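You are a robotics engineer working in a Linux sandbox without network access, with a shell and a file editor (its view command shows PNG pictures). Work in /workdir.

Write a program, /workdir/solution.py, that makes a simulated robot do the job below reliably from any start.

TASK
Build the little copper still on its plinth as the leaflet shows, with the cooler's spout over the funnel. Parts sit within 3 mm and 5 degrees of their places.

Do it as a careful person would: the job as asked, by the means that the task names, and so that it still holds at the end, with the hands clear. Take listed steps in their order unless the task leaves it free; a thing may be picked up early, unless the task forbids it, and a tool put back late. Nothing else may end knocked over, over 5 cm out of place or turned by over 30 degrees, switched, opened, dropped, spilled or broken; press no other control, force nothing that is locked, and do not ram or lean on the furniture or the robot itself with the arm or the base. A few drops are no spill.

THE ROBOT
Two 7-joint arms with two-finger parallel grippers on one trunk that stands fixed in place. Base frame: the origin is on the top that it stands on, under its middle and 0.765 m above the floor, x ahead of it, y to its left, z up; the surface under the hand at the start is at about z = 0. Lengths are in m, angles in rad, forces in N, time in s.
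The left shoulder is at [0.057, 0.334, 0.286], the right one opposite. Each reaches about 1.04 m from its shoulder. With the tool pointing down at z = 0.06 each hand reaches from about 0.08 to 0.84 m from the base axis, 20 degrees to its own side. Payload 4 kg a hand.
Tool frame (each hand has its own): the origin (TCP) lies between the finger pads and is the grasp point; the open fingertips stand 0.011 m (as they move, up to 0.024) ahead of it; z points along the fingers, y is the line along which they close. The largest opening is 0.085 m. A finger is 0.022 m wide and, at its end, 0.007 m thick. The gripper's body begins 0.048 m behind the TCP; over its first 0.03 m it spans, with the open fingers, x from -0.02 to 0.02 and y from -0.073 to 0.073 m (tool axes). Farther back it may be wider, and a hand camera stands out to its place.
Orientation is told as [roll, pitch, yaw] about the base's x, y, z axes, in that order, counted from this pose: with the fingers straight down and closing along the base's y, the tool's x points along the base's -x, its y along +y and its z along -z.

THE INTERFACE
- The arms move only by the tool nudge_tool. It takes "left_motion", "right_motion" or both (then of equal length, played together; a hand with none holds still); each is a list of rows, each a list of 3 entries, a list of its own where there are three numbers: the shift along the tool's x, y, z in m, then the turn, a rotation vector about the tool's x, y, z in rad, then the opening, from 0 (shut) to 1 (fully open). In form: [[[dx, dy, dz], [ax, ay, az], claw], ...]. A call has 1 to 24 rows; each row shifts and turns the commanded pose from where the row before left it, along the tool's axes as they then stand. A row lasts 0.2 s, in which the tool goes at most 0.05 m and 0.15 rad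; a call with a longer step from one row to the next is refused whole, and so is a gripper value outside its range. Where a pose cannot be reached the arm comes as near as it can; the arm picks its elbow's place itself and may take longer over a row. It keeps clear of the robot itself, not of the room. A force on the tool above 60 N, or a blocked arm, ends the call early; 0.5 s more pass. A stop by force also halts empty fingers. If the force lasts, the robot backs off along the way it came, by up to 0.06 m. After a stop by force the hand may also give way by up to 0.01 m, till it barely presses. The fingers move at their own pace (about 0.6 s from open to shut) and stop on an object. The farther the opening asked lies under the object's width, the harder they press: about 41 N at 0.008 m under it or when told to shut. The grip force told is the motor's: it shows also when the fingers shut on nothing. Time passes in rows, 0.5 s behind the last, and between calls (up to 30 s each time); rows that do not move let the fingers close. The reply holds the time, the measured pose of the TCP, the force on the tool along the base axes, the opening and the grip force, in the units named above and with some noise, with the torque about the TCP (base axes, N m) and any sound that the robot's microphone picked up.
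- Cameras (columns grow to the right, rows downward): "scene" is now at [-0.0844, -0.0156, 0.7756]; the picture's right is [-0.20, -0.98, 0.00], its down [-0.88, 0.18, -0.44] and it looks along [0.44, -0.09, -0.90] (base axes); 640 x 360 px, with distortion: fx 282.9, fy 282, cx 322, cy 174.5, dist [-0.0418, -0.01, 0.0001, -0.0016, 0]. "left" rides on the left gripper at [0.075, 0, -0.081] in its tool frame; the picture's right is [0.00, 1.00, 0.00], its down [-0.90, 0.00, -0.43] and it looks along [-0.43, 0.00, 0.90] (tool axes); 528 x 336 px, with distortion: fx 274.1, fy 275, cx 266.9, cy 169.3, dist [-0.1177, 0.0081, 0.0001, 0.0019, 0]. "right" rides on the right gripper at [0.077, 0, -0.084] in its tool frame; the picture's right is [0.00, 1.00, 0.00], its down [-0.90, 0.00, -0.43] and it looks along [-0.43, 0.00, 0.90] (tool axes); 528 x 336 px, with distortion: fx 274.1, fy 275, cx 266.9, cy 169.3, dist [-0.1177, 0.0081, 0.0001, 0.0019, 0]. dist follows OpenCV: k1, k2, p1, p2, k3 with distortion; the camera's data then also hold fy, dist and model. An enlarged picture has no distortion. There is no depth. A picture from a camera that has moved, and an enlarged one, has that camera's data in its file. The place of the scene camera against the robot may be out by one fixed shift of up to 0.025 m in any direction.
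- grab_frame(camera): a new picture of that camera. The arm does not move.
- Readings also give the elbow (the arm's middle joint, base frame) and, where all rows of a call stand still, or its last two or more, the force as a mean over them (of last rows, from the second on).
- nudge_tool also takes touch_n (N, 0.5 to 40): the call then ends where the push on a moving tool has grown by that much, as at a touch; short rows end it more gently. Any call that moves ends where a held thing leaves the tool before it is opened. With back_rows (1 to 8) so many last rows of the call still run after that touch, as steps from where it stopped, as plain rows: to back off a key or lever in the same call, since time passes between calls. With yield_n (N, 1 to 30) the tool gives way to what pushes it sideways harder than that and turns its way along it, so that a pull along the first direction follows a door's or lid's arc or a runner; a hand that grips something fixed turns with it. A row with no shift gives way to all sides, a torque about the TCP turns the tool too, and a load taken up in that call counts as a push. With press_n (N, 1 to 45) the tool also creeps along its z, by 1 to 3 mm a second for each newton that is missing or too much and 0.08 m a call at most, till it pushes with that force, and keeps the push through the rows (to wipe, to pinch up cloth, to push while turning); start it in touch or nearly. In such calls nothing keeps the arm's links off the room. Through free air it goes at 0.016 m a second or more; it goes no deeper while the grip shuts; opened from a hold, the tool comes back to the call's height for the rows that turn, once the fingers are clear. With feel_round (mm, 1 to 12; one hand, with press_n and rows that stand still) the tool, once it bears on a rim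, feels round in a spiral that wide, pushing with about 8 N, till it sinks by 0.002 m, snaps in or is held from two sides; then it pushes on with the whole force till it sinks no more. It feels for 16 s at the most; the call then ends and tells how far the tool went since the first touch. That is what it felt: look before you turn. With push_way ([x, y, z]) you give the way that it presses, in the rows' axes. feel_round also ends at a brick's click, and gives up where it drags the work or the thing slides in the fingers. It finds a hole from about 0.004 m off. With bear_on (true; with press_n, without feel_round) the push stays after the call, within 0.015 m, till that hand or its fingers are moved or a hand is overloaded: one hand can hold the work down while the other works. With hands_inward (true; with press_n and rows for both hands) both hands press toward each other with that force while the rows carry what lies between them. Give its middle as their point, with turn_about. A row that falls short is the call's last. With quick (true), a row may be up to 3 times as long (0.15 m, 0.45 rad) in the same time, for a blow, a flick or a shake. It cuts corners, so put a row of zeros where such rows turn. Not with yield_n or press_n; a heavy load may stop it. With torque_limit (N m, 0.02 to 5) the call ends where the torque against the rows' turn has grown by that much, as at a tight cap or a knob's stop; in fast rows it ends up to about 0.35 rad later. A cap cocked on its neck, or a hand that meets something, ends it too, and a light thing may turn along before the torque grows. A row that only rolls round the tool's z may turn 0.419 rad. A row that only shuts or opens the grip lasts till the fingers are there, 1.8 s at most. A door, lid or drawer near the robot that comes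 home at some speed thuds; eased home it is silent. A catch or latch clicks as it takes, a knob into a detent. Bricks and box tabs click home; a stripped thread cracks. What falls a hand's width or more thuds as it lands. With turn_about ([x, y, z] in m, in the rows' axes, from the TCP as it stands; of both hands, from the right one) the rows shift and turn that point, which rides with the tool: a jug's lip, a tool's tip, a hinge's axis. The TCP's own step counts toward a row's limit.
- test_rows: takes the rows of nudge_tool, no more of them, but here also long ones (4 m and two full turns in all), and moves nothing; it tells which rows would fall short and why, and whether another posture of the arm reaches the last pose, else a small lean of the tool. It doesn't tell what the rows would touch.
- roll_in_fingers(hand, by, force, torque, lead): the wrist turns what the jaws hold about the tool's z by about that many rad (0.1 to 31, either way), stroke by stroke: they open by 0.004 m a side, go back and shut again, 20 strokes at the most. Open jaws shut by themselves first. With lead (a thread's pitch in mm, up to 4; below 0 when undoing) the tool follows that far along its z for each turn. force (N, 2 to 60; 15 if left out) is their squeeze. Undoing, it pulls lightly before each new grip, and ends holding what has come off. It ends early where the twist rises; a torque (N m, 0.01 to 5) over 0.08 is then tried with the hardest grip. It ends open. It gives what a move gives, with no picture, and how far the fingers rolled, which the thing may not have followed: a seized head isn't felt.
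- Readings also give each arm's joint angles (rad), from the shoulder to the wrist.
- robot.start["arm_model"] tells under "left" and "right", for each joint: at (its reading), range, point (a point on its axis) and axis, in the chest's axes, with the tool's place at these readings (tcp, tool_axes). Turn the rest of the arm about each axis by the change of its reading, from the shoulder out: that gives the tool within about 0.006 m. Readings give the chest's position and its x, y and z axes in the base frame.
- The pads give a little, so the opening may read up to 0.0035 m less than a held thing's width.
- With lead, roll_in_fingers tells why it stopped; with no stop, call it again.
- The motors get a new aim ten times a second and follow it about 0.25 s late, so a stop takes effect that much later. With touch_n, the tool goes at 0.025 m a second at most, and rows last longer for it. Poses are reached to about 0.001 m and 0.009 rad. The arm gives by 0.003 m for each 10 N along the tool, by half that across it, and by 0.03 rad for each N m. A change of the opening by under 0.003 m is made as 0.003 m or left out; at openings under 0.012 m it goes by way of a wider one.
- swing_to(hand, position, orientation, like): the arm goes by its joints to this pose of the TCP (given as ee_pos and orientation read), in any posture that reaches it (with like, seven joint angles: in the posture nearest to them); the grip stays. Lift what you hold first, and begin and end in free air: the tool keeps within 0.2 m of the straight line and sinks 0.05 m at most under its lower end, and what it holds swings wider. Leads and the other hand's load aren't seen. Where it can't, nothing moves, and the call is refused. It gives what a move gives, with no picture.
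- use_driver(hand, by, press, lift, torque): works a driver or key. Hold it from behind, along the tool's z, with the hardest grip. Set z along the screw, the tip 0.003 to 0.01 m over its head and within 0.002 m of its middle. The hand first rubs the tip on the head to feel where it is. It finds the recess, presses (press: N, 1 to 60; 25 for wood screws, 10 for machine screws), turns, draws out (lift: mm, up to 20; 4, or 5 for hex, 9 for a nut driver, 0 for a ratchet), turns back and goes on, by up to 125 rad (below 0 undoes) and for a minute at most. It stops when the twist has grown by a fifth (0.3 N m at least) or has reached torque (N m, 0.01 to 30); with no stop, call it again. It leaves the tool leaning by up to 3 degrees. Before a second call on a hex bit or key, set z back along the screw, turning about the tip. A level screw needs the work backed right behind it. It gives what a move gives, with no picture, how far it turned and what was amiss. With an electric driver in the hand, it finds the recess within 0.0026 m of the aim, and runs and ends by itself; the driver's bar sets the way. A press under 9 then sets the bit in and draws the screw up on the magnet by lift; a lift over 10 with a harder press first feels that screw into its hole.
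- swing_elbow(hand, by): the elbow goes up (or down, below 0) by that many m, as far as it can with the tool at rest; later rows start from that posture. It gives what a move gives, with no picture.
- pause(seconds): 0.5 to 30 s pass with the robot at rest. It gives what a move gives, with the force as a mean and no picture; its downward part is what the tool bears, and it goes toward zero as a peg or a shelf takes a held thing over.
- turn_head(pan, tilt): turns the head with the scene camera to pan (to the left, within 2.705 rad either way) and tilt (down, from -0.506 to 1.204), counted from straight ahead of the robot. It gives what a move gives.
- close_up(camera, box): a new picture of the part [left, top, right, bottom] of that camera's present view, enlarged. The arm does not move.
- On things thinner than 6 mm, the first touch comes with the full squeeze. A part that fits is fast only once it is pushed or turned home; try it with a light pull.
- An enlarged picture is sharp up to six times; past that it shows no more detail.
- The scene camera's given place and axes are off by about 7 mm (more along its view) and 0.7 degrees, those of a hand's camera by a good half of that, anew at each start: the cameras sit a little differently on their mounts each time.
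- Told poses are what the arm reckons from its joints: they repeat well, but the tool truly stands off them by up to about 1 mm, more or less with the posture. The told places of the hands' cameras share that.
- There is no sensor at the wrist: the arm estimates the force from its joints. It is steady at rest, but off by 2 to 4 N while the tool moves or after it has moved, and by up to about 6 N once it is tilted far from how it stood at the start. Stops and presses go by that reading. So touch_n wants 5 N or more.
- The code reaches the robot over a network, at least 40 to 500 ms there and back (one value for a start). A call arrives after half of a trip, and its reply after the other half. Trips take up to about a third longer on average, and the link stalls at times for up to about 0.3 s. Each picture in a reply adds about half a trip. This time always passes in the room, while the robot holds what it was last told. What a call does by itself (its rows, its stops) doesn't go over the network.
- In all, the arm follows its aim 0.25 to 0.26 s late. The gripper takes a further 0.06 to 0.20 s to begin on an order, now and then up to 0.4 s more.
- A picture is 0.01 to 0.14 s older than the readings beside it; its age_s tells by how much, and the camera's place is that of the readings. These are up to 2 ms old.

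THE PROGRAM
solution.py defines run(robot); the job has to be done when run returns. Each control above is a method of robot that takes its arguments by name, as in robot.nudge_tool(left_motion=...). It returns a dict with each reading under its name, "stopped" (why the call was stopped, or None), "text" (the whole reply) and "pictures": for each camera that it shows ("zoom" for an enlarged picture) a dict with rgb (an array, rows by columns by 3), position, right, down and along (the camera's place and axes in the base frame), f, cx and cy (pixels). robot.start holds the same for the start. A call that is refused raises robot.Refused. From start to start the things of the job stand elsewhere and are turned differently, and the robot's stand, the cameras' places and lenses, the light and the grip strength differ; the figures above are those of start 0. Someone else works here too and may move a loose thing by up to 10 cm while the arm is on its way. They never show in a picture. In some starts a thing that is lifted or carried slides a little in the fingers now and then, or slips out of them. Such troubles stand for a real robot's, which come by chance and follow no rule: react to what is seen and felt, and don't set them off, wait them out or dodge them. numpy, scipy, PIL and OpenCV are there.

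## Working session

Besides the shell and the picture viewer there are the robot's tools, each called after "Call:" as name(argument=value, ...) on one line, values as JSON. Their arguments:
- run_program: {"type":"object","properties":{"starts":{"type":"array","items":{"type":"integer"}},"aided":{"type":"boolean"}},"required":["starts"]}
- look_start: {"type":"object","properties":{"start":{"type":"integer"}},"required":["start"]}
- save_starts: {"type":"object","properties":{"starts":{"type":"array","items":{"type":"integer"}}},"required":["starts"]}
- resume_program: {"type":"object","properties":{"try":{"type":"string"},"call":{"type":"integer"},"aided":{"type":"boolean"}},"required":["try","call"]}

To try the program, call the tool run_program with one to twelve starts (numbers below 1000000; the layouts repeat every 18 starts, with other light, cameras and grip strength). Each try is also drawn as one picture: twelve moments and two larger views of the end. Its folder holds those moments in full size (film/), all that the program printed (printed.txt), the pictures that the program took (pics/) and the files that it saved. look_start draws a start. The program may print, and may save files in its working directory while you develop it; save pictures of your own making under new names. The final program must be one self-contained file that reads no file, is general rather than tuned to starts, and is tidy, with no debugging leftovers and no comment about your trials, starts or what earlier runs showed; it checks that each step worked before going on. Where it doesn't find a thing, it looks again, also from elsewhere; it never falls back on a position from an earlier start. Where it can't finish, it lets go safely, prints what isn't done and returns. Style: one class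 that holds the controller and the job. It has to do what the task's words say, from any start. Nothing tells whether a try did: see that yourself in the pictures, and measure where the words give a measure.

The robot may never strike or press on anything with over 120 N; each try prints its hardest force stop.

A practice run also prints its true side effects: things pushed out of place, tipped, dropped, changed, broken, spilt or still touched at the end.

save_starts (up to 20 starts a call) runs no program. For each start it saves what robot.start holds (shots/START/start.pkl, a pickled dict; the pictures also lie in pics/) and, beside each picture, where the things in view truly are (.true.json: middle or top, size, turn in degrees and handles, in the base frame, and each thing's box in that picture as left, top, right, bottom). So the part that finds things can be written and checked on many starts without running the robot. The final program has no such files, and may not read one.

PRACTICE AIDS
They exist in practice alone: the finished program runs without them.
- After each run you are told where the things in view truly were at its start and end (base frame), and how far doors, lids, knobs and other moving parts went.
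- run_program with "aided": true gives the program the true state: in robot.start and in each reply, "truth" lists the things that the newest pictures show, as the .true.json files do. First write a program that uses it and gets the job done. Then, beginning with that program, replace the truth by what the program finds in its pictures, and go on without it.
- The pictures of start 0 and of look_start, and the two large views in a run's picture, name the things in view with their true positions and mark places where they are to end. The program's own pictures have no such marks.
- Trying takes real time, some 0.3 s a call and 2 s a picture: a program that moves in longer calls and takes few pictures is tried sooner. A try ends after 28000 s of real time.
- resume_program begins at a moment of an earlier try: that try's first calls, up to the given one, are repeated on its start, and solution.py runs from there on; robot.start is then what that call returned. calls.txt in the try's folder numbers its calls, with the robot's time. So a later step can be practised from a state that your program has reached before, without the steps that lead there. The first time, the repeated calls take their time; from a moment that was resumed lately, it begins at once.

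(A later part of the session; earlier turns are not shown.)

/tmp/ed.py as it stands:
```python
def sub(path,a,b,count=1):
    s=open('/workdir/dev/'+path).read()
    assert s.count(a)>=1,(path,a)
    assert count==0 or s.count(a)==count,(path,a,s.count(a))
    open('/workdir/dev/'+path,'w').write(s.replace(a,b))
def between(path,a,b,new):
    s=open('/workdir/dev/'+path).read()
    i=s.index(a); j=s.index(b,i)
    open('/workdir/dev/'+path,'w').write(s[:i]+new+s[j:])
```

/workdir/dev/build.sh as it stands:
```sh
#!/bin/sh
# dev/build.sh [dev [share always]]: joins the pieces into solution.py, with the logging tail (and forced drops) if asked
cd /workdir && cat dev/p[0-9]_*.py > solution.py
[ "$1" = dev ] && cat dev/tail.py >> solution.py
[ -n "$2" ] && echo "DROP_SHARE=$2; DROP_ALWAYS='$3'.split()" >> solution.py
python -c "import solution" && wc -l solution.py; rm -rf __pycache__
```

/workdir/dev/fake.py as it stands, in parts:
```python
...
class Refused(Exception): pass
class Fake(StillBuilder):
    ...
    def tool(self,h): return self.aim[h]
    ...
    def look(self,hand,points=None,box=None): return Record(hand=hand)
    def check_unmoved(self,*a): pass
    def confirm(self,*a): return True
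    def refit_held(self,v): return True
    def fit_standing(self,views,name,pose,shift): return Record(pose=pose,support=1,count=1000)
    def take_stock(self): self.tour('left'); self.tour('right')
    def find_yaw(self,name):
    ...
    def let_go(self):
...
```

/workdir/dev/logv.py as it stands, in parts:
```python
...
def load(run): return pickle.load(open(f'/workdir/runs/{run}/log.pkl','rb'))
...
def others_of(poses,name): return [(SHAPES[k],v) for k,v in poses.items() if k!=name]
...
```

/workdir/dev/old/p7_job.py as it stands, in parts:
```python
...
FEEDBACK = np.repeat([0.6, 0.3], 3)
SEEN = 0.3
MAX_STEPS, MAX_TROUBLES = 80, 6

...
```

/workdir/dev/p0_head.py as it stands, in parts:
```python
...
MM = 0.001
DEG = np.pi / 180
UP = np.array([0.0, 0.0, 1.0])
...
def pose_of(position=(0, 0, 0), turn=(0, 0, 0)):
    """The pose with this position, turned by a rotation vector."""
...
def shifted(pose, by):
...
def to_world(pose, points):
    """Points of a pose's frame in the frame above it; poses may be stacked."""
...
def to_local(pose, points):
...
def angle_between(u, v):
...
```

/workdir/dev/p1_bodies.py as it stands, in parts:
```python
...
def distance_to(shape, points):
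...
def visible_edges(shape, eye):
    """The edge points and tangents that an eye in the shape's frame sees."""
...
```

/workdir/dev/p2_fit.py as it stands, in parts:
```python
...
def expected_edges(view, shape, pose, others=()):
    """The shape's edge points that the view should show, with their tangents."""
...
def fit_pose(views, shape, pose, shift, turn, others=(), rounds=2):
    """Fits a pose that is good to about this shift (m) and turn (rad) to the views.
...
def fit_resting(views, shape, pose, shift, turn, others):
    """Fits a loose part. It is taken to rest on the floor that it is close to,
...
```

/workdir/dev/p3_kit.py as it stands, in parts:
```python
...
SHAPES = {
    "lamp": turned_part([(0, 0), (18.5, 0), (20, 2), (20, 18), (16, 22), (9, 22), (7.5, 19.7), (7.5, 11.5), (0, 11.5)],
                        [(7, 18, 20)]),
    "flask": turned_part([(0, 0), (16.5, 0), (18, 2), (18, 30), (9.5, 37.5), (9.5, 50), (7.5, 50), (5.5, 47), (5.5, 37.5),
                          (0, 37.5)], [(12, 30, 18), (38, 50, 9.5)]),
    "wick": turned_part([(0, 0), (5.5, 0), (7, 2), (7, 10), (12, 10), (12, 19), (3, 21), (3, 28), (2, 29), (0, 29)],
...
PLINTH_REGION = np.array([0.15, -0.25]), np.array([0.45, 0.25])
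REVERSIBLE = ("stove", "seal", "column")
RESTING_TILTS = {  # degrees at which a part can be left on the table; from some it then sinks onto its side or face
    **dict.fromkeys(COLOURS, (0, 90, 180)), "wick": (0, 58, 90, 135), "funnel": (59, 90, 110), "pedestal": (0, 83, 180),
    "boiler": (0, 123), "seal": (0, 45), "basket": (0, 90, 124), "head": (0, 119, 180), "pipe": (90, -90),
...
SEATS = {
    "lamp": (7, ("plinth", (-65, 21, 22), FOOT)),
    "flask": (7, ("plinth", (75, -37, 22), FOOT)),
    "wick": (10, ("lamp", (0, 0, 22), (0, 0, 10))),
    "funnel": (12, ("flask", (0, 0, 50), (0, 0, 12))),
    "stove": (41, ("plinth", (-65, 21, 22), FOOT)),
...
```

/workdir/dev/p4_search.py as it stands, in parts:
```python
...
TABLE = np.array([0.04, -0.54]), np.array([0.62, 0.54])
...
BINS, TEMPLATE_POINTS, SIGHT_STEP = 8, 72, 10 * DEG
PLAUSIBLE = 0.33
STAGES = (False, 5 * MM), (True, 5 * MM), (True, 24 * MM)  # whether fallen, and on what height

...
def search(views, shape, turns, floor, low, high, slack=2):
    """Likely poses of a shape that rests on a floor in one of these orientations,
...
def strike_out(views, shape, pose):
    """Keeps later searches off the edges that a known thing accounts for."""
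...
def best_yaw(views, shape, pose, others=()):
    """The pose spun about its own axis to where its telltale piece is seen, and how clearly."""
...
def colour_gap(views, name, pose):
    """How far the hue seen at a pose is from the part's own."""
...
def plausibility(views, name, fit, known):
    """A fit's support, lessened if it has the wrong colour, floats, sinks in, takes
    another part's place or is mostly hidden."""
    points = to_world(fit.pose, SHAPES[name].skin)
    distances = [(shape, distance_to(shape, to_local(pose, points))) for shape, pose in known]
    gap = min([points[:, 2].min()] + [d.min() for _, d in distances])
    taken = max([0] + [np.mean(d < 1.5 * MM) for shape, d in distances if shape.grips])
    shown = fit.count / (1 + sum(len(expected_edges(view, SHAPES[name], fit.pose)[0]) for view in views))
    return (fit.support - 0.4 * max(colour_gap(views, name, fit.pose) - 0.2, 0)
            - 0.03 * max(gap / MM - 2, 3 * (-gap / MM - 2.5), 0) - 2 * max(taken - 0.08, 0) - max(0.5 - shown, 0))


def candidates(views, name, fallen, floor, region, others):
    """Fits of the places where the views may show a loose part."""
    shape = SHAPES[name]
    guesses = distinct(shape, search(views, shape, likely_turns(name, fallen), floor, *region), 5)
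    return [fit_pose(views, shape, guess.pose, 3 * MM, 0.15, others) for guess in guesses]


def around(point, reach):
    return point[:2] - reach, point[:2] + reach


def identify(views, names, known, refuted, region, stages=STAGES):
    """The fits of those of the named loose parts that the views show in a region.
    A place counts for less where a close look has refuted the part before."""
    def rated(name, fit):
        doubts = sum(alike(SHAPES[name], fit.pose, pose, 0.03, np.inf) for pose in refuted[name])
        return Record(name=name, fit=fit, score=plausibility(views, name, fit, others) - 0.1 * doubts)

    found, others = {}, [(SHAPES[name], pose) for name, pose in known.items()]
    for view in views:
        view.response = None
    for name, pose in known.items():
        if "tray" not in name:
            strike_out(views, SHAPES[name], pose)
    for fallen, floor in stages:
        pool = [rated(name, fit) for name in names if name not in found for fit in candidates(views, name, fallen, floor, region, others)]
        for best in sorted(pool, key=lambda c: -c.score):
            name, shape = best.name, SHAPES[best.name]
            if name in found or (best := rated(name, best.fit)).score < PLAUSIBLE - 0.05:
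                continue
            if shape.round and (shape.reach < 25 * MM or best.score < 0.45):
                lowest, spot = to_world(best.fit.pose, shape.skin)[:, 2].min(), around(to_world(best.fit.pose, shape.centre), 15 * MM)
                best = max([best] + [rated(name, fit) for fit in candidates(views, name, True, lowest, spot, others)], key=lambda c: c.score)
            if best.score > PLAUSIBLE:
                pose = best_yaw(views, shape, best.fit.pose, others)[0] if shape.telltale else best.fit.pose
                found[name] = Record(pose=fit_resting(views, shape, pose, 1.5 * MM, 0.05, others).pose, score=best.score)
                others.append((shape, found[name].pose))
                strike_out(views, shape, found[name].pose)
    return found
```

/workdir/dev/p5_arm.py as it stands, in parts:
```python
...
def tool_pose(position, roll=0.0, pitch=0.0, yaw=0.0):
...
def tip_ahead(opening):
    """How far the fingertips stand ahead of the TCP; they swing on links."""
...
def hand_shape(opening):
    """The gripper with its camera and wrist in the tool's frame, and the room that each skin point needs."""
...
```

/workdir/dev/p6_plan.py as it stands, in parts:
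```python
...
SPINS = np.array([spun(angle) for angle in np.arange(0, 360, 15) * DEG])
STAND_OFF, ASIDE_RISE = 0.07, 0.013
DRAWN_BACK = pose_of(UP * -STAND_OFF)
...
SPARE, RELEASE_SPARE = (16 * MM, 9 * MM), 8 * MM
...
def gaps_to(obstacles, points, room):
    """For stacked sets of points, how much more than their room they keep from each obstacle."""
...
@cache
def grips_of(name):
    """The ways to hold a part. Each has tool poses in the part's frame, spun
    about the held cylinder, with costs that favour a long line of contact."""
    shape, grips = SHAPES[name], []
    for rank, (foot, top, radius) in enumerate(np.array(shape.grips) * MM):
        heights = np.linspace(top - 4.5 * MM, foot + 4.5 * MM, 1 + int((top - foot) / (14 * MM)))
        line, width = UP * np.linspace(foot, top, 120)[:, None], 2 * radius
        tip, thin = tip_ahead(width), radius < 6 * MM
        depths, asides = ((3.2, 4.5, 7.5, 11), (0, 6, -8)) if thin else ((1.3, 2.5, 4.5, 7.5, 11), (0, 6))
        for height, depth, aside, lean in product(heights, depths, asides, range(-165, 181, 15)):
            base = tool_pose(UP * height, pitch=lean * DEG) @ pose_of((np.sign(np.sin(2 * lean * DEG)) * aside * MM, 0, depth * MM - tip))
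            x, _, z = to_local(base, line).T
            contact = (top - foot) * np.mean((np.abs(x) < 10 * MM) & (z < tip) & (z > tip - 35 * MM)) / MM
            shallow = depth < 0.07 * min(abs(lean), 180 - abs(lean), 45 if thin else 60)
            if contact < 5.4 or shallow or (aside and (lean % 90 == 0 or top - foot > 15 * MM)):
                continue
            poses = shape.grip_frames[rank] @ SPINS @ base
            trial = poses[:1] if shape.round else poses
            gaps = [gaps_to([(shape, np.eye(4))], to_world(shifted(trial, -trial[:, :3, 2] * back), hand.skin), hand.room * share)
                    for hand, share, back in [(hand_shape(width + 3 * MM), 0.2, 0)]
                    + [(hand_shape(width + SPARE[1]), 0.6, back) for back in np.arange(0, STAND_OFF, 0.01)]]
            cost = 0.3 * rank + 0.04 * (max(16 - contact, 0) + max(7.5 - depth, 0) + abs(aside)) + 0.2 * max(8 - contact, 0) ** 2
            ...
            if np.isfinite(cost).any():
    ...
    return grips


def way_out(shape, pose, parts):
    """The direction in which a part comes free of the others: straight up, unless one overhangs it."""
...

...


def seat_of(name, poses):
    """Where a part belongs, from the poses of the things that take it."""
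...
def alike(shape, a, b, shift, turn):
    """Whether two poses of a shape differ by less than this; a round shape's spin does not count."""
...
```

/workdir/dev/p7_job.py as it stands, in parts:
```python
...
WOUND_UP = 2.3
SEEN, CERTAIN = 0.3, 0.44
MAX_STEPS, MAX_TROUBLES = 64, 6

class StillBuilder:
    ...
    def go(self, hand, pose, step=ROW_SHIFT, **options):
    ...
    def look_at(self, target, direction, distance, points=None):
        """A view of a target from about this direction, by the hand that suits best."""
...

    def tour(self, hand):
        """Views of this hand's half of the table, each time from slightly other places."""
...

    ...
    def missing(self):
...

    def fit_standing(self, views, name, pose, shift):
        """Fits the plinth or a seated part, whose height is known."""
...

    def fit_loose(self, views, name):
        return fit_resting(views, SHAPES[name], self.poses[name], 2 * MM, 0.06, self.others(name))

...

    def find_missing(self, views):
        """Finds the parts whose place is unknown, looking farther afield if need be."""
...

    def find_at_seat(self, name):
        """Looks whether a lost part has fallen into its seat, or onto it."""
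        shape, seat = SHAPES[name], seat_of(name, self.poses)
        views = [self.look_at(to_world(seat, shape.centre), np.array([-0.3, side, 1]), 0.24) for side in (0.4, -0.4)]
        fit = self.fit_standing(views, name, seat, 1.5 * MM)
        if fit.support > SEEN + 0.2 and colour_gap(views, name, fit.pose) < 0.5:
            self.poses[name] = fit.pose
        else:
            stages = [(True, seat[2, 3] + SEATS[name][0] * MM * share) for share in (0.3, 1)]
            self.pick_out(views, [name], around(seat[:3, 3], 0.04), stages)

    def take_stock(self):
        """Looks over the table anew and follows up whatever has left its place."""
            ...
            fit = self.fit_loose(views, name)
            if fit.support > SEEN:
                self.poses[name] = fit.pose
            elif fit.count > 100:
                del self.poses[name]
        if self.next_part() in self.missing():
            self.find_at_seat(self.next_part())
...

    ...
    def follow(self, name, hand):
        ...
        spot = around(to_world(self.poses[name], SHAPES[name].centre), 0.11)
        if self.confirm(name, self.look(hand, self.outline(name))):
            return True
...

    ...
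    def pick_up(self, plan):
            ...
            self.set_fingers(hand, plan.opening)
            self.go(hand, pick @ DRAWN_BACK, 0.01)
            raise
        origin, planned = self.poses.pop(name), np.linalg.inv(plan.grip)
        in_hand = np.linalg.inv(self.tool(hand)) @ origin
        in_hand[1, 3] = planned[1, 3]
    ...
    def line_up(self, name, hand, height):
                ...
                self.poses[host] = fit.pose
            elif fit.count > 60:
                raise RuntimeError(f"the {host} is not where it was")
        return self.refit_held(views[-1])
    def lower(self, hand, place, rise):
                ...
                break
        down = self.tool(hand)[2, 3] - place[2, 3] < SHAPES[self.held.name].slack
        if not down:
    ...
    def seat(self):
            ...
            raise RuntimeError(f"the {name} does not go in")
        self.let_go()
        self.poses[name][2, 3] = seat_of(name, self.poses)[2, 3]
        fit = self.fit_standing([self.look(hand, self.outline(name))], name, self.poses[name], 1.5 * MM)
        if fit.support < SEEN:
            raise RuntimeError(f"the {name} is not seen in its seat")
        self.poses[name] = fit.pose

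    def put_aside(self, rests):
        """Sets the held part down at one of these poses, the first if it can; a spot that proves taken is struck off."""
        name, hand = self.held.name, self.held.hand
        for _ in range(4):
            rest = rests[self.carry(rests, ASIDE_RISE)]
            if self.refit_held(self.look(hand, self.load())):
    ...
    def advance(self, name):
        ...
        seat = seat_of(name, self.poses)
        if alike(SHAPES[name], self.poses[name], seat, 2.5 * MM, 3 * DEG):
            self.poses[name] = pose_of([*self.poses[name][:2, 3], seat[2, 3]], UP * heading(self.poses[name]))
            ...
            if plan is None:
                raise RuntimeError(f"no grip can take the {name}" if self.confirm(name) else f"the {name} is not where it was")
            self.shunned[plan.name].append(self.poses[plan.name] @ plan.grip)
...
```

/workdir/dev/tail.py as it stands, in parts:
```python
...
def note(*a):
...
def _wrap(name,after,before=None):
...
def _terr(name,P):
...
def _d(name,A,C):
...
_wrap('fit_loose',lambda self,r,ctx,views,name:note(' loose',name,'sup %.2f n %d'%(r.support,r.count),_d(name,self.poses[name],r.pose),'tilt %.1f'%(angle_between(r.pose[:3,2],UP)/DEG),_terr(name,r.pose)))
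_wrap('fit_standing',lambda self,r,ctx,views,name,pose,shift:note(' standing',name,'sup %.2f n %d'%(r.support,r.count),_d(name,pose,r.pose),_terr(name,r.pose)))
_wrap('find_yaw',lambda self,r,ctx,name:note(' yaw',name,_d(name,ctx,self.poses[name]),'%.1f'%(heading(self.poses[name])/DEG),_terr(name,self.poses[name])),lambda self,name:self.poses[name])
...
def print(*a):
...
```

```bash
cd /workdir; cp -r dev /tmp/dev_before_abc; cat > /tmp/e1.py <<'EOF'
import sys; sys.path.insert(0,'/tmp')
from ed import *
# (a)
sub('p4_search.py','''    points = to_world(fit.pose, SHAPES[name].skin)
    distances = [(shape, distance_to(shape, to_local(pose, points))) for shape, pose in known]
    gap = min([points[:, 2].min()] + [d.min() for _, d in distances])
    taken = max([0] + [np.mean(d < 1.5 * MM) for shape, d in distances if shape.grips])
    shown = fit.count / (1 + sum(len(expected_edges(view, SHAPES[name], fit.pose)[0]) for view in views))
''','''    shape = SHAPES[name]
    points = to_world(fit.pose, shape.skin)
    distances = [(other, distance_to(other, to_local(pose, points))) for other, pose in known]
    gap = min([points[:, 2].min()] + [d.min() for _, d in distances])
    taken = max([0] + [np.mean(d < 1.5 * MM) for other, d in distances if other.grips])
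    shown = fit.count / max(len(visible_edges(shape, to_local(fit.pose, views[-1].camera[:3, 3]))[0]),
                            sum(len(expected_edges(view, shape, fit.pose)[0]) for view in views))
''')
sub('p4_search.py','PLAUSIBLE = 0.33\n','PLAUSIBLE, CERTAIN = 0.33, 0.47\n')
s=open('/workdir/dev/p4_search.py').read()
s=s[:s.index('def identify(')]+'''def best_nearby(views, name, fit, reach, others):
    """The most plausible of a fit and of the other ways in which the part may lie about there."""
    shape = SHAPES[name]
    lowest, spot = to_world(fit.pose, shape.skin)[:, 2].min(), around(to_world(fit.pose, shape.centre), reach)
    return max([fit, *candidates(views, name, True, lowest, spot, others)], key=lambda fit: plausibility(views, name, fit, others))


def identify(views, names, known, refuted, region, stages=STAGES):
    """The fits of those of the named loose parts that the views show in a region. Doubtful
    ones wait for the last stage, and a place counts for less where it was refuted before."""
    def rated(name, fit):
        doubts = sum(alike(SHAPES[name], fit.pose, pose, 0.03, np.inf) for pose in refuted[name])
        return Record(name=name, fit=fit, score=PLAUSIBLE + (plausibility(views, name, fit, others) - PLAUSIBLE) * 0.3 ** doubts)

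    found, pool, others = {}, [], [(SHAPES[name], pose) for name, pose in known.items()]
    for view in views:
        view.response = None
    for name, pose in known.items():
        if "tray" not in name:
            strike_out(views, SHAPES[name], pose)
    for stage in stages:
        pool += [rated(name, fit) for name in names if name not in found for fit in candidates(views, name, *stage, region, others)]
        needed = PLAUSIBLE if stage == stages[-1] else CERTAIN
        for best in sorted(pool, key=lambda c: -c.score):
            name, shape = best.name, SHAPES[best.name]
            if name in found or (best := rated(name, best.fit)).score < needed - 0.05:
                continue
            if shape.round and (shape.reach < 25 * MM or best.score < CERTAIN):
                best = rated(name, best_nearby(views, name, best.fit, 15 * MM, others))
            if best.score > needed:
                pose = best_yaw(views, shape, best.fit.pose, others)[0] if shape.telltale else best.fit.pose
                found[name] = Record(pose=fit_resting(views, shape, pose, 1.5 * MM, 0.05, others).pose, score=best.score)
                others.append((shape, found[name].pose))
                strike_out(views, shape, found[name].pose)
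    return found
'''
open('/workdir/dev/p4_search.py','w').write(s)
# (c)
sub('p7_job.py','SEEN, CERTAIN = 0.3, 0.44\n','SEEN = 0.3\n')
sub('p7_job.py','''    def tour(self, hand):''','''    def look_round(self, shape, pose):
        """Close views of a part's place from three sides."""
        centre, outline = to_world(pose, shape.centre), to_world(pose, shape.skin)
        return [self.look_at(centre, UP + 0.55 * way, 0.22, outline) for way in SPINS[::8, :3, 0]]

    def tour(self, hand):''')
sub('p7_job.py','''    def fit_loose(self, views, name):''','''    def fit_seated(self, views, name, pose):
        """Fits a part in its seat, or askew there if that suits the views clearly better."""
        fit = self.fit_standing(views, name, pose, 1.5 * MM)
        free = fit_pose(views, SHAPES[name], pose, 3 * MM, 0.1, self.others(name), rounds=3)
        return free if free.support > fit.support + 0.08 and not self.sits(name, free.pose) else fit

    def fit_loose(self, views, name):''')
sub('p7_job.py','''    def fit_standing(self, views, name, pose, shift):''','''    def sits(self, name, pose):
        return alike(SHAPES[name], pose, seat_of(name, self.poses), 2.5 * MM, 3 * DEG)

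    def fit_standing(self, views, name, pose, shift):''')
between('p7_job.py','    def confirm(self','    def find_missing(','''    def confirm(self, name, views):
        """Fits a loose part anew in close views and tells whether it is there; if not, it counts as missing."""
        fit = self.fit_loose(views, name)
        if plausibility(views, name, fit, self.others(name)) < (SEEN if len(views) > 1 else SEEN - 0.05):
            self.refuted[name].append(self.poses.pop(name))
            return False
        self.poses[name] = fit.pose
        return True

    def study(self, name):
        """Settles from three sides how a loose part lies, and tells whether it is there."""
        views = self.look_round(SHAPES[name], self.poses[name])
        self.poses[name] = best_nearby(views, name, self.fit_loose(views, name), 0.03, self.others(name)).pose
        return self.confirm(name, views)

    def pick_out(self, views, names, region, stages=STAGES):
        """Seeks these parts in the views, and studies each doubtful find."""
        found = identify(views, names, self.poses, self.refuted, region, stages)
        self.poses.update({name: find.pose for name, find in found.items()})
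        for name, find in found.items():
            if find.score < CERTAIN or len(views) == 1:
                self.study(name)

''')
between('p7_job.py','    def find_at_seat(','    def take_stock(','''    def find_at_seat(self, name):
        """Looks whether a lost part has fallen into its seat, or onto it."""
        seat = seat_of(name, self.poses)
        views = self.look_round(SHAPES[name], seat)
        fit = self.fit_seated(views, name, seat)
        if fit.support > CERTAIN and colour_gap(views, name, fit.pose) < 0.5:
            self.poses[name] = fit.pose
        else:
            stages = [(True, seat[2, 3] + SEATS[name][0] * MM * share) for share in (0.3, 1)]
            self.pick_out(views, [name], around(seat[:3, 3], 0.04), stages)

''')
sub('p7_job.py','self.confirm(name, self.look(hand, self.outline(name)))','self.confirm(name, [self.look(hand, self.outline(name))])',2)
# (d)
sub('p7_job.py','''            self.go(hand, pick @ DRAWN_BACK, 0.01)
            raise
''','''            self.go(hand, pick @ DRAWN_BACK, 0.01)
            self.study(name)
            raise
''')
sub('p7_job.py','if self.confirm(name) else','if self.study(name) else')
# (e)
sub('p7_job.py','            elif fit.count > 60:\n','            elif fit.count > 150 and fit.support < SEEN - 0.1:\n')
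sub('p7_job.py','down = self.tool(hand)[2, 3] - place[2, 3] < SHAPES[self.held.name].slack','down = -5 * MM < self.tool(hand)[2, 3] - place[2, 3] < SHAPES[self.held.name].slack')
# (f)
between('p7_job.py','''        self.let_go()
        self.poses[name][2, 3] = seat_of''','    def put_aside(','''        self.let_go()
        self.poses[name][2, 3] = seat_of(name, self.poses)[2, 3]
        views = [self.look(hand, self.outline(name))]
        fit = self.fit_seated(views, name, self.poses[name])
        if fit.support < CERTAIN or not (SHAPES[name].telltale or self.sits(name, fit.pose)):
            views += self.look_round(SHAPES[name], self.poses[name])
            fit = self.fit_seated(views, name, self.poses[name])
        if fit.support < SEEN:
            raise RuntimeError(f"the {name} is not seen in its seat")
        self.poses[name] = fit.pose

''')
sub('p7_job.py','if alike(SHAPES[name], self.poses[name], seat, 2.5 * MM, 3 * DEG):','if self.sits(name, self.poses[name]):')
# (g)
between('p6_plan.py','@cache\ndef grips_of','def way_out(','''def grips_across(shape):
    """Grips across a part's cylinders: tool poses, width and a cost that favours a long line of contact."""
    for rank, (foot, top, radius) in enumerate(np.array(shape.grips) * MM):
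        heights = np.linspace(top - 4.5 * MM, foot + 4.5 * MM, 1 + int((top - foot) / (14 * MM)))
        line, tip, thin = UP * np.linspace(foot, top, 120)[:, None], tip_ahead(2 * radius), radius < 6 * MM
        depths, asides = ((3.2, 4.5, 7.5, 11), (0, 6, -8)) if thin else ((1.3, 2.5, 4.5, 7.5, 11), (0, 6))
        for height, depth, aside, lean in product(heights, depths, asides, range(-165, 181, 15)):
            base = tool_pose(UP * height, pitch=lean * DEG) @ pose_of((np.sign(np.sin(2 * lean * DEG)) * aside * MM, 0, depth * MM - tip))
            x, _, z = to_local(base, line).T
            contact = (top - foot) * np.mean((np.abs(x) < 10 * MM) & (z < tip) & (z > tip - 35 * MM)) / MM
            shallow = depth < 0.07 * min(abs(lean), 180 - abs(lean), 45 if thin else 60)
            if not (contact < 5.4 or shallow or (aside and (lean % 90 == 0 or top - foot > 15 * MM))):
                cost = 0.3 * rank + 0.04 * (max(16 - contact, 0) + max(7.5 - depth, 0) + abs(aside)) + 0.2 * max(8 - contact, 0) ** 2
                yield shape.grip_frames[rank] @ SPINS @ base, 2 * radius, cost


def grips_by_ends(shape):
    """Grips from end to end, for a part that has rolled against something."""
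    length = shape.high[2]
    for roll in (-90, 90):
        yield SPINS @ tool_pose(UP * length / 2, roll=roll * DEG) @ pose_of(UP * (6 * MM - tip_ahead(length))), length, 1.5


@cache
def grips_of(name):
    """The ways to hold a part that leave the hand clear of it. Each has tool
    poses in the part's frame, spun about the held cylinder, and their costs."""
    shape, grips = SHAPES[name], []
    for poses, width, cost in chain(grips_across(shape), grips_by_ends(shape) if name in FLAT_ENDED else []):
        trial = poses[:1] if shape.round else poses
        gaps = [gaps_to([(shape, np.eye(4))], to_world(shifted(trial, -trial[:, :3, 2] * back), hand.skin), hand.room * share)
                for hand, share, back in [(hand_shape(width + 3 * MM), 0.2, 0)]
                + [(hand_shape(width + SPARE[1]), 0.6, back) for back in np.arange(0, STAND_OFF, 0.01)]]
        cost = np.where(np.min(gaps, axis=(0, 1)) > 0, cost, np.inf) * np.ones(len(poses))
        if np.isfinite(cost).any():
            grips.append(Record(poses=poses, width=width, cost=cost))
    return grips


''')
sub('p3_kit.py','REVERSIBLE = ("stove", "seal", "column")\n','REVERSIBLE = ("stove", "seal", "column")\nFLAT_ENDED = ("lamp", "flask", "tub", *REVERSIBLE)\n')
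EOF
python /tmp/e1.py; dev/build.sh dev; cat dev/fake.py
```

```text
1890 solution.py
"""Offline run of the job's planning with perfect perception: python dev/fake.py RUN [seed: lay some parts about at random]"""
import sys,time; sys.path.insert(0,'/workdir/dev')
from logv import *
import logv,core
class Refused(Exception): pass
class Fake(StillBuilder):
    def __init__(self,L,poses):
        self.robot=Record(Refused=Refused); self.aim=dict(PARKED); self.opening=dict.fromkeys(HANDS,MAX_OPENING)
        self.mount=self.told_mount=L['mount']; self.poses=poses; self.built=[]; self.held=None
        self.shunned,self.refuted=({n:[] for n in SEATS} for _ in range(2)); self.doubts,self.tours=set(),Counter()
        self.reading={h+'_joint angles':HOME_JOINTS for h in HANDS}; self.log=[]; self.unwinds=0; self.minroom=9
    def tool(self,h): return self.aim[h]
    def move(self,hand,stops,step=0,**o):
        self.aim[hand]=stops[-1]
        self.reading[hand+'_width']=getattr(self,'w',0)
        self.minroom=min(self.minroom,joint_room(hand,np.array(stops)).min())
        return True
    def can_follow(self,*a): return True
    def unwind(self,h): self.aim[h]=PARKED[h]; self.unwinds+=1
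    def look(self,hand,points=None,box=None): return Record(hand=hand)
    def check_unmoved(self,*a): pass
    def confirm(self,*a): return True
    def refit_held(self,v): return True
    def fit_standing(self,views,name,pose,shift): return Record(pose=pose,support=1,count=1000)
    def take_stock(self): self.tour('left'); self.tour('right')
    def find_yaw(self,name):
        shape,first=SHAPES[name],self.poses[name]
        for side in (0,120,240):
            self.look_at(to_world(first,shape.centre),UP+0.35*unit((first@spun(side*DEG))[:3,:2]@shape.telltale.centre[:2]),0.2)
    def lower(self,hand,place,rise): self.aim[hand]=place; return True
    def let_go(self):
        n=self.held.name; super().let_go(); P=self.poses[n]; S=SHAPES[n]
        tilt=round(angle_between(P[:3,2],UP)/DEG); to={('seal',45):0,('funnel',110):90,('thermometer',102):90}.get((n,tilt))
        if to is not None:
            P=twisted(P,np.r_[0,0,0,unit(np.cross(P[:3,2],UP))*(tilt-to)*DEG],to_world(P,S.centre)); P[2,3]-=to_world(P,S.skin)[:,2].min(); self.poses[n]=P; self.log.append('(tips)')
    def pick_up(self,plan):
        self.log.append('%s%s%s'%(plan.name[:4],plan.hand[0].upper(),'%.0f'%plan.cost)); self.w=plan.width-MM; super().pick_up(plan)
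def scatter(poses,rng,count):
    for name in rng.choice(list(SEATS),count,replace=False):
        S=SHAPES[name]
        for _ in range(200):
            tilt=rng.choice(RESTING_TILTS[name]); R=Rotation.from_euler('xz',[tilt,rng.uniform(0,360)],degrees=True).as_matrix()
            c=np.array([rng.uniform(0.14,0.5),rng.uniform(-0.48,0.48),0]); P=np.eye(4); P[:3,:3]=R; P[:3,3]=c-R@S.centre
            P[2,3]-=to_world(P,S.skin)[:,2].min()
            obs=obstacles_among(poses,name)
            for z in (0,8*MM,22*MM):
                Q=shifted(P,UP*(z+0.3*MM)); g=gaps_to(obs,to_world(Q,S.skin)[None],0)[:,0]
                if g.min()>0: break
            else: continue
            floor=[k for k,(s,_) in enumerate(obs) if g[k]<2*MM]
            if (z==0 and not floor) or (z>0 and len(floor)==1 and not obs[floor[0]][0].grips and obs[floor[0]][0] is not PILLAR and distance_to(obs[floor[0]][0],to_local(obs[floor[0]][1],c+UP*z/2))<0):
                poses[name]=shifted(P,UP*z); print('  laid',name,tilt,np.round(c[:2],2),z); break
def start_poses(L):
    if 'first' in L: return dict(L['first'])
    poses=dict(next(p for p in L['pics'] if len(p['poses'])==19)['poses'])
    return poses
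if __name__=='__main__':
    for arg in sys.argv[1:]:
        run,_,seed=arg.partition(':'); L=load(run); poses=start_poses(L); t=time.time()
        if run=='018_start3':
            views=[view({**p,'camera':p['tool']@L['mount'][p['hand']]}) for p in L['pics'][:14]]
            poses['pedestal']=identify(views,['pedestal'],{k:v for k,v in poses.items() if k!='pedestal'},{'pedestal':[]},TABLE)['pedestal'].pose
        print(arg)
        if seed: scatter(poses,np.random.default_rng(int(seed)),3)
        b=Fake(L,poses); b.build()
        print('  ',' '.join(b.log),'| unwinds',b.unwinds,'room %.2f'%b.minroom,'%.0fs'%(time.time()-t),flush=True)
```

```bash
cd /workdir; export OMP_NUM_THREADS=1 OPENBLAS_NUM_THREADS=1; python - <<'EOF'
s=open('dev/fake.py').read()
s=s.replace("    def confirm(self,*a): return True\n","    def confirm(self,*a): return True\n    def study(self,name): self.look_round(SHAPES[name],self.poses[name]); return True\n    def fit_seated(self,views,name,pose): return Record(pose=pose,support=0.4 if len(views)==1 and ROUND else 1,count=1000)\n").replace("class Refused(","ROUND=int(os.environ.get('ROUND',0))\nclass Refused(")
open('dev/fake.py','w').write(s)
EOF
cat > /tmp/pl.py <<'EOF'
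import sys,re; sys.path.insert(0,'/workdir/dev')
from logv import *
for run in sys.argv[1:]:
    try: L=load(run)
    except Exception as e: continue
    lines=open(f'/workdir/runs/{run}/log.txt').read().split('\n')
    for a,b in zip(lines,lines[1:]):
        if (m:=re.search(r'look \w #(\d+)',a)) and (k:=re.search(r' loose (\w+) sup ([\d.]+)',b)):
            name=k.group(1); p=L['pics'][int(m.group(1))]
            if name not in p['poses'] or 'f 41' in a: continue
            v=view(p); S=SHAPES[name]; oth=others_of(p['poses'],name)
            f=fit_resting([v],S,p['poses'][name],2*MM,0.06,oth)
            whole=len(visible_edges(S,to_local(f.pose,v.camera[:3,3]))[0])
            t=p['truth'].get(name); e=np.linalg.norm(to_world(f.pose,S.centre)-t['centre'])*1000 if t else -1
            print(run,m.group(1),name,'sup %.2f shown %.2f pl %.2f err %.0f'%(f.support,f.count/whole,plausibility([v],name,f,oth),e),flush=True)
EOF
(python /tmp/pl.py $(ls runs | grep -E '^021_start(0|1|11)$') > /tmp/pl1.txt &  python /tmp/pl.py $(ls runs | grep -E '^021_start(12|2|8)$') 020_start5 020_start14 > /tmp/pl2.txt; wait); cat /tmp/pl1.txt /tmp/pl2.txt > /tmp/pl.txt; wc -l /tmp/pl.txt; awk '$11<8' /tmp/pl.txt | sort -k7 -n | head -15; echo;  awk '$11<8' /tmp/pl.txt | sort -k9 -n | head -15; echo; awk '$11>=8' /tmp/pl.txt | sort -k9 -n -r | head -30
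```

```text
306 /tmp/pl.txt
021_start0 267 pipe sup 0.53 shown 0.41 pl 0.34 err 3
021_start0 266 pipe sup 0.50 shown 0.44 pl 0.36 err 3
021_start11 342 pipe sup 0.72 shown 0.56 pl 0.72 err 1
021_start11 343 pipe sup 0.69 shown 0.56 pl 0.69 err 1
021_start2 226 pipe sup 0.54 shown 0.90 pl 0.54 err 1
021_start2 55 flask sup 0.84 shown 0.91 pl 0.77 err 0
021_start11 310 basket sup 0.81 shown 0.92 pl 0.81 err 1
021_start1 173 basket sup 0.72 shown 0.94 pl 0.72 err 1
021_start2 152 basket sup 0.73 shown 0.94 pl 0.73 err 1
021_start2 171 basket sup 0.73 shown 0.94 pl 0.73 err 1
021_start2 233 thermometer sup 0.79 shown 0.94 pl 0.79 err 2
021_start8 235 pipe sup 0.63 shown 0.94 pl 0.63 err 2
020_start5 58 funnel sup 0.81 shown 0.95 pl 0.81 err 2
021_start2 54 flask sup 0.82 shown 0.95 pl 0.82 err 1
021_start1 180 head sup 0.68 shown 0.97 pl 0.68 err 2

021_start0 267 pipe sup 0.53 shown 0.41 pl 0.34 err 3
021_start0 266 pipe sup 0.50 shown 0.44 pl 0.36 err 3
021_start2 223 pipe sup 0.37 shown 1.00 pl 0.37 err 2
021_start0 264 pipe sup 0.41 shown 1.00 pl 0.39 err 4
021_start8 253 thermometer sup 0.46 shown 1.00 pl 0.46 err 1
021_start0 384 pipe sup 0.47 shown 1.00 pl 0.47 err 1
021_start8 212 pipe sup 0.47 shown 1.00 pl 0.47 err 2
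020_start14 123 pipe sup 0.48 shown 1.00 pl 0.48 err 1
021_start0 339 pipe sup 0.49 shown 1.00 pl 0.49 err 1
021_start0 369 pipe sup 0.49 shown 1.00 pl 0.49 err 1
021_start8 213 pipe sup 0.49 shown 1.00 pl 0.49 err 2
021_start0 308 pipe sup 0.50 shown 1.00 pl 0.50 err 1
021_start0 324 pipe sup 0.50 shown 1.00 pl 0.50 err 1
021_start0 354 pipe sup 0.50 shown 1.00 pl 0.50 err 1
021_start11 323 pipe sup 0.50 shown 1.00 pl 0.50 err 2

021_start11 280 column sup 0.55 shown 1.00 pl 0.54 err 529
021_start11 279 column sup 0.53 shown 1.00 pl 0.53 err 527
021_start11 278 column sup 0.52 shown 1.00 pl 0.52 err 522
021_start1 340 thermometer sup 0.40 shown 1.00 pl 0.40 err 126
021_start1 325 thermometer sup 0.40 shown 1.00 pl 0.40 err 126
021_start1 310 thermometer sup 0.38 shown 1.00 pl 0.38 err 126
021_start1 294 thermometer sup 0.38 shown 1.00 pl 0.38 err 126
021_start1 273 thermometer sup 0.40 shown 1.00 pl 0.37 err 83
021_start1 231 thermometer sup 0.37 shown 1.00 pl 0.37 err 129
021_start1 295 thermometer sup 0.36 shown 1.00 pl 0.36 err 126
021_start1 272 thermometer sup 0.40 shown 1.00 pl 0.33 err 82
021_start1 276 thermometer sup 0.40 shown 1.00 pl 0.31 err 82
021_start1 277 thermometer sup 0.29 shown 1.00 pl 0.29 err 83
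021_start1 274 thermometer sup 0.27 shown 1.00 pl 0.27 err 82
021_start1 269 thermometer sup 0.24 shown 1.00 pl 0.24 err 9
021_start1 233 thermometer sup 0.24 shown 1.00 pl 0.24 err 131
021_start11 297 column sup 0.28 shown 1.00 pl 0.21 err 306
021_start1 96 pedestal sup 0.10 shown 1.00 pl 0.10 err 48
021_start11 89 stove sup 0.09 shown 1.00 pl 0.09 err 338
021_start1 87 stove sup 0.15 shown 1.00 pl 0.09 err 289
021_start1 266 thermometer sup 0.58 shown 1.00 pl 0.09 err 8
021_start11 116 stove sup 0.09 shown 1.00 pl 0.07 err 343
020_start5 38 lamp sup 0.06 shown 1.00 pl 0.05 err 183
021_start2 45 lamp sup 0.06 shown 1.00 pl 0.04 err 286
021_start8 245 thermometer sup 0.11 shown 1.00 pl 0.02 err 18
021_start2 21 lamp sup 0.03 shown 1.00 pl 0.00 err 68
021_start11 272 column sup 0.07 shown 1.00 pl -0.00 err 553
021_start11 252 column sup 0.07 shown 0.98 pl -0.01 err 346
021_start11 249 column sup 0.08 shown 1.01 pl -0.01 err 293
021_start11 275 column sup 0.13 shown 1.00 pl -0.07 err 571
```

```bash
cd /workdir; grep -n -E "#27[5-9]|#28[0-2]" -A1 runs/021_start11/log.txt | cut -c1-220 | head -40; grep -E "PRINT|INJECT" runs/021_start11/log.txt | cut -c1-150
```

```text
1078:1765.5 c855   look r #275 f 582
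1079-1765.5 c855  loose column sup 0.13 n 397 [-3.   -1.47 -0.08] [-0.48  0.37  0.06] tilt 27.0 truth d [ -64.61 -567.41    9.72] tilt 0 yaw -93.0
1080:1765.5 c856   look r #276 f 212
1081-1765.5 c856 IDENT 1 -> {'column': ([0.166, -0.288, 0.025], 0.69)} real 1826
--
1084:1780.4 c859   look r #277 f 212
1085-1780.4 c859  unmoved 
1086:1780.4 c860   look r #278 f 578
1087-1780.4 c860  loose column sup 0.52 n 222 [-1.32 -0.87 -0.75] [ 0.05 -3.33 -0.09] tilt 72.8 truth d [-168.75 -494.05    1.59] tilt 0 yaw -93.0
--
1090:1783.3 c863   look r #279 f 582
1091-1783.3 c863  loose column sup 0.53 n 220 [-0.22 -5.09 -0.01] [-0.01 -0.03 -0.03] tilt 72.9 truth d [-168.97 -499.14    1.58] tilt 0 yaw -93.0
--
1093:1784.7 c865   look r #280 f 578
1094-1784.7 c865  loose column sup 0.55 n 220 [ 0.26 -2.47  0.07] [0.01 0.29 0.04] tilt 72.6 truth d [-168.72 -501.61    1.65] tilt 0 yaw -93.0
--
1099:1795.4 c869   look l #281 f 370
1100-1799.5 c870   move l 16  ok z 290.5 err [ 0.37 -0.13 -0.24] [4.   3.   1.21] F [0.3 1.1 1.3] w 85.3/0 q [0.0, -0.2, -0.0, 2.1, -0.0, 1.2, 1.5]
1101:1799.5 c871   look l #282 f 370
1102-1803.3 c872   move l 14  ok z 290.3 err [ 0.77  0.12 -0.44] [-2.78 -3.5  -0.34] F [0.9 1.8 0.8] w 85.3/0 q [-0.0, 0.1, 0.1, 1.8, -0.0, 1.2, 2.8]
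 223.2 c101 INJECT flask z 105
 225.8 c101 PRINT the flask slipped out of the fingers
 487.9 c250 INJECT stove z 141
 491.7 c250 PRINT the stove slipped out of the fingers
 645.0 c316 PRINT the stove is not seen the same way twice
 825.1 c406 INJECT pedestal z 189
 828.1 c406 PRINT the pedestal slipped out of the fingers
1005.0 c491 INJECT boiler z 106
1007.4 c491 PRINT the boiler slipped out of the fingers
1318.9 c654 INJECT coil z 122
1321.5 c654 PRINT the coil slipped out of the fingers
1518.0 c751 INJECT column z 76
1520.1 c751 PRINT the column slipped out of the fingers
1648.7 c804 PRINT the right hand finds no free way
1784.7 c865 PRINT the column is not seen the same way twice
2059.0 c1014 INJECT pipe z 115
2061.9 c1014 PRINT the pipe slipped out of the fingers
2282.2 c1122 PRINT The still is built.
```

```bash
cd /workdir; export OMP_NUM_THREADS=1 OPENBLAS_NUM_THREADS=1; cat > /tmp/e2.py <<'EOF'
import sys; sys.path.insert(0,'/tmp')
from ed import *
sub('p7_job.py','''            self.study(name)
            raise
''','''            self.refuted[name].append(self.poses[name])
            raise
''')
sub('p7_job.py','''            if fit.support > SEEN:
                self.poses[name] = fit.pose
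            elif fit.count > 100:
                del self.poses[name]
''','''            if fit.support > (CERTAIN if self.refuted[name] else SEEN):
                self.poses[name] = fit.pose
            elif fit.count > 100:
                del self.poses[name]
''')
sub('p7_job.py','(SEEN if len(views) > 1 else SEEN - 0.05)','(PLAUSIBLE if len(views) > 1 else SEEN - 0.05)')
sub('tail.py',"_wrap('fit_standing',","""_wrap('confirm',lambda self,r,ctx,name,views:len(views)>1 and note(' STUDY',name,r,'pl %.2f'%LASTPL[0],(self.poses[name] if r else self.refuted[name][-1])[:3,3]*1000))
_wrap('fit_seated',lambda self,r,ctx,views,name,pose:note(' seated',name,len(views),'sup %.2f n %d'%(r.support,r.count),_d(name,pose,r.pose),self.sits(name,r.pose),_terr(name,r.pose)))
LASTPL=[0]; _plaus=plausibility
def plausibility(*a):
    LASTPL[0]=_plaus(*a); return LASTPL[0]
_wrap('fit_standing',""")
EOF
python /tmp/e2.py; dev/build.sh dev
R=$(ls runs | grep -E '^(018|019|020|021)' | while read r; do [ -f runs/$r/log.pkl ] && echo $r; done | sort -t t -k3 -n -u | tr '\n' ' '); echo $R; set -- $R
(timeout 560 python /tmp/idt.py $(echo $R | cut -d' ' -f1-4) > /tmp/i1.txt 2>&1 & timeout 560 python /tmp/idt.py $(echo $R | cut -d' ' -f5-8) 020_start12 > /tmp/i2.txt 2>&1; wait); cat /tmp/i1.txt /tmp/i2.txt
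```

```text
1895 solution.py
021_start0 021_start1 021_start2 018_start3 018_start4 018_start5 019_start6 020_start7 020_start8 018_start9 018_start11 018_start12 019_start13 020_start14 020_start15 019_start16 019_start17
021_start0 46s lamp 0.71 flas 0.55 wick 0.63 funn 0.72 stov 0.54 pede 0.48 boil 0.61 tub 0.64 seal 0.70 coil 0.48 colu 0.73 bask 0.62 head 0.57 pipe 0.54 ther 0.70
021_start1 47s lamp 0.70 flas 0.61 wick 0.71 funn 0.71 stov 0.49 pede 0.66 boil 0.66 tub 0.57 seal 0.74 coil 0.49 colu 0.66 bask 0.55 head 0.56 pipe 0.54 ther 0.75
021_start2 101s lamp 0.58 flask MISSING wick 0.68 funn 0.65 stov 0.48 pede 0.61 boil 0.49 tub 0.61 seal 0.61 coil 0.44 colu 0.61 bask 0.54 head 0.59 pipe 0.53 ther 0.72
018_start3 74s lamp 0.67 flas 0.69 wick 0.61 funn 0.79 stov 0.55 pede 0.60 boil 0.67 tub 0.65 seal 0.70 coil 0.51 colu 0.68 bask 0.64 head 0.68 pipe 0.51 ther 0.62
018_start4 80s lamp 0.59 flas 0.63 wick 0.45 funn 0.70 stov 0.62 pede 0.65 boil 0.68 tub 0.59 seal 0.54 coil 0.54 colu 0.63 bask 0.57 head 0.65 pipe 0.49 ther 0.57
018_start5 72s lamp 0.67 flas 0.61 wick 0.64 funn 0.63 stov 0.53 pede 0.56 boil 0.57 tub 0.52 seal 0.70 coil 0.54 colu 0.60 bask 0.60 head 0.60 pipe 0.57 ther 0.76
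019_start6 104s lamp 0.58 flas 0.45 wick 0.65 funn 0.62 stov 0.60 pede 0.60 boil 0.51 tub 0.51 seal 0.64 coil 0.41 colu 0.70 bask 0.60 head 0.54 pipe 0.48 ther 0.78
020_start7 46s lamp 0.54 flas 0.63 wick 0.51 funn 0.70 stov 0.65 pede 0.64 boil 0.63 tub 0.59 !e11/t0 seal 0.59 coil 0.57 colu 0.56 bask 0.54 head 0.63 pipe 0.52 ther 0.54 !e2/t7
020_start12 184s lamp 0.71 flas 0.46 wick 0.72 funn 0.59 stov 0.56 pede 0.56 boil 0.61 tub 0.56 seal 0.72 coil 0.46 colu 0.74 bask 0.65 head 0.52 pipe 0.44 ther 0.77
```

```bash
cd /workdir; export OMP_NUM_THREADS=1 OPENBLAS_NUM_THREADS=1; grep -E "IDENT" runs/021_start2/log.txt | head -3 | cut -c1-900; grep -E "IDENT" runs/020_start7/log.txt | head -1 | cut -c1-900; cat > /tmp/fl.py <<'EOF'
import sys; sys.path.insert(0,'/workdir/dev')
from logv import *
from collections import defaultdict
run,name=sys.argv[1:3]
L=load(run)
views=[view({**p,'camera':p['tool']@L['mount'][p['hand']]}) for p in L['pics'][:14]]
full=next(p for p in L['pics'] if len(p['poses'])==19)
known={k:v for k,v in full['poses'].items() if k!=name}
oth=[(SHAPES[k],v) for k,v in known.items()]
S=SHAPES[name]; P=full['poses'][name]
print('true',P[:3,3],angle_between(P[:3,2],UP)/DEG)
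f=fit_pose(views,S,P,2*MM,0.05,oth); print('fit',f.support,f.count,plausibility(views,name,f,oth),colour_gap(views,name,f.pose),[len(expected_edges(v,S,f.pose)[0]) for v in views],len(visible_edges(S,to_local(f.pose,views[-1].camera[:3,3]))[0]))
for v in views: v.response=None
for k,p in known.items():
    if 'tray' not in k: strike_out(views,SHAPES[k],p)
for st in STAGES:
    for c in candidates(views,name,*st,TABLE,oth):
        print(st,to_world(c.pose,S.centre),'%.0f'%(angle_between(c.pose[:3,2],UP)/DEG),'%.2f %.2f'%(c.support,plausibility(views,name,c,oth)),c.count)
EOF
python /tmp/fl.py 021_start2 flask
```

```text
 123.0 c52 IDENT 15 -> {'thermometer': ([0.275, 0.281, 0.008], 0.72), 'wick': ([0.229, 0.26, 0.008], 0.68), 'funnel': ([0.167, -0.219, 0.008], 0.65), 'column': ([0.319, 0.184, 0.008], 0.61), 'seal': ([0.297, 0.356, 0.009], 0.61), 'pedestal': ([0.212, -0.385, 0.008], 0.61), 'tub': ([0.33, -0.351, 0.008], 0.61), 'head': ([0.35, -0.211, 0.008], 0.59), 'lamp': ([0.168, 0.222, 0.007], 0.58), 'basket': ([0.402, 0.249, 0.008], 0.54), 'pipe': ([0.415, -0.281, 0.008], 0.53), 'boiler': ([0.426, 0.387, 0.009], 0.49), 'stove': ([0.185, 0.389, 0.006], 0.48), 'coil': ([0.271, -0.274, 0.007], 0.44), 'flask': ([0.267, -0.162, 0.013], 0.53)} real 291
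 170.4 c60 IDENT 1 -> {'lamp': ([0.059, 0.179, 0.016], 0.57)} real 329
 182.8 c65 IDENT 1 -> {'lamp': ([0.13, 0.278, -0.0], 0.56)} real 343
 115.2 c49 IDENT 15 -> {'funnel': ([0.351, -0.386, 0.008], 0.7), 'stove': ([0.168, 0.277, 0.006], 0.67), 'pedestal': ([0.208, -0.482, 0.008], 0.64), 'boiler': ([0.435, 0.281, 0.008], 0.63), 'flask': ([0.228, -0.272, 0.008], 0.63), 'head': ([0.33, -0.303, 0.008], 0.63), 'tub': ([0.299, -0.463, 0.008], 0.59), 'seal': ([0.294, 0.287, 0.008], 0.59), 'coil': ([0.234, -0.374, 0.007], 0.57), 'lamp': ([0.184, 0.14, 0.008], 0.57), 'column': ([0.271, 0.098, 0.008], 0.56), 'thermometer': ([0.409, 0.075, 0.008], 0.54), 'basket': ([0.366, 0.14, 0.008], 0.54), 'pipe': ([0.414, -0.379, 0.008], 0.52), 'wick': ([0.323, 0.202, 0.008], 0.51)} real 353
true [ 0.2669 -0.1624  0.0133] 53.643847469614094
fit 0.5279546924138846 1404 0.5279546924138846 0.04364185253117371 [0, 0, 0, 0, 259, 0, 0, 165, 0, 0, 243, 256, 246, 247] 247
(False, 0.005) [ 0.4873 -0.0903  0.0321] 32 0.28 -0.12 248
(False, 0.005) [ 0.4894 -0.1586  0.0324] 26 0.42 0.03 249
(False, 0.005) [ 0.268  -0.1423  0.0279] 53 0.52 0.52 1407
(False, 0.005) [0.2033 0.2744 0.0268] 21 0.16 -0.58 1048
(False, 0.005) [0.4885 0.0527 0.0352] 14 0.59 0.09 48
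(True, 0.005) [ 0.4917 -0.0876  0.0308] 156 0.60 0.15 133
(True, 0.005) [ 0.4949 -0.0914  0.0336] 148 0.51 0.11 152
(True, 0.005) [ 0.0568 -0.5091  0.0292] 130 0.22 -0.15 167
(True, 0.005) [ 0.268  -0.1423  0.0278] 54 0.53 0.53 1405
(True, 0.005) [ 0.4951 -0.1576  0.0349] 40 0.43 0.02 204
(True, 0.024) [ 0.0683 -0.4928  0.0476] 132 0.31 -0.59 203
(True, 0.024) [ 0.4854 -0.0869  0.0438] 133 0.32 0.16 423
(True, 0.024) [ 0.1261 -0.509   0.0501] 150 0.33 -0.58 242
(True, 0.024) [ 0.2307 -0.5169  0.0459] 119 0.18 -0.73 630
(True, 0.024) [ 0.481  -0.0951  0.047 ] 152 0.39 0.23 401
```

```bash
cd /workdir; export OMP_NUM_THREADS=1 OPENBLAS_NUM_THREADS=1; cat > /tmp/e3.py <<'EOF'
import sys; sys.path.insert(0,'/tmp')
from ed import *
sub('p4_search.py','''                strike_out(views, shape, found[name].pose)
    return found
''','''                strike_out(views, shape, found[name].pose)
    if 0 < len(found) < len(names):
        known = {**known, **{name: find.pose for name, find in found.items()}}
        found.update(identify(views, [name for name in names if name not in found], known, refuted, region, stages))
    return found
''')
EOF
python /tmp/e3.py; dev/build.sh dev
(timeout 570 python /tmp/idt.py 021_start2 020_start8 018_start9 018_start11 > /tmp/i1.txt 2>&1 & timeout 570 python /tmp/idt.py 019_start13 020_start14 020_start15 019_start16 019_start17 > /tmp/i2.txt 2>&1; wait); cat /tmp/i1.txt /tmp/i2.txt
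```

```text
1898 solution.py
021_start2 124s lamp 0.58 flas 0.52 wick 0.68 funn 0.65 stov 0.48 pede 0.61 boil 0.49 tub 0.61 seal 0.61 coil 0.44 colu 0.61 bask 0.54 head 0.59 pipe 0.53 ther 0.72
020_start8 51s lamp 0.61 flas 0.57 wick 0.64 funn 0.75 stov 0.51 pede 0.64 boil 0.49 tub 0.65 seal 0.64 coil 0.55 colu 0.67 bask 0.54 head 0.62 pipe 0.55 ther 0.72
018_start9 86s lamp 0.49 flas 0.63 wick 0.62 funn 0.71 stov 0.45 pede 0.67 boil 0.52 tub 0.58 seal 0.49 coil 0.53 colu 0.48 bask 0.50 head 0.62 pipe 0.53 ther 0.54
018_start11 42s lamp 0.70 flas 0.53 wick 0.73 funn 0.70 stov 0.58 pede 0.64 boil 0.64 tub 0.62 seal 0.66 coil 0.50 colu 0.66 bask 0.61 head 0.60 pipe 0.54 ther 0.69 !e2/t7
019_start13 182s lamp 0.64 flas 0.51 wick 0.64 funn 0.65 stov 0.54 pede 0.53 boil 0.50 tub 0.55 seal 0.65 coil 0.43 colu 0.61 bask 0.50 head 0.53 pipe 0.47 ther 0.75
020_start14 66s lamp 0.65 flas 0.55 wick 0.66 funn 0.70 stov 0.49 !e284/t76 pede 0.52 boil 0.54 tub 0.59 seal 0.61 coil 0.56 colu 0.60 bask 0.48 head 0.56 pipe 0.55 ther 0.73
020_start15 44s lamp 0.68 flas 0.57 wick 0.69 funn 0.68 !e3/t9 stov 0.51 pede 0.58 boil 0.56 tub 0.58 seal 0.60 coil 0.48 colu 0.62 bask 0.55 head 0.52 pipe 0.51 ther 0.74
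019_start16 65s lamp 0.75 flas 0.53 wick 0.69 funn 0.57 stov 0.59 pede 0.53 boil 0.61 tub 0.55 !e18/t0 seal 0.72 coil 0.44 colu 0.71 bask 0.62 head 0.55 pipe 0.49 ther 0.82
019_start17 90s lamp 0.70 flas 0.50 wick 0.75 funn 0.57 stov 0.71 pede 0.55 boil 0.64 tub 0.47 seal 0.77 coil 0.41 colu 0.68 bask 0.63 head 0.49 pipe 0.47 ther 0.69
```

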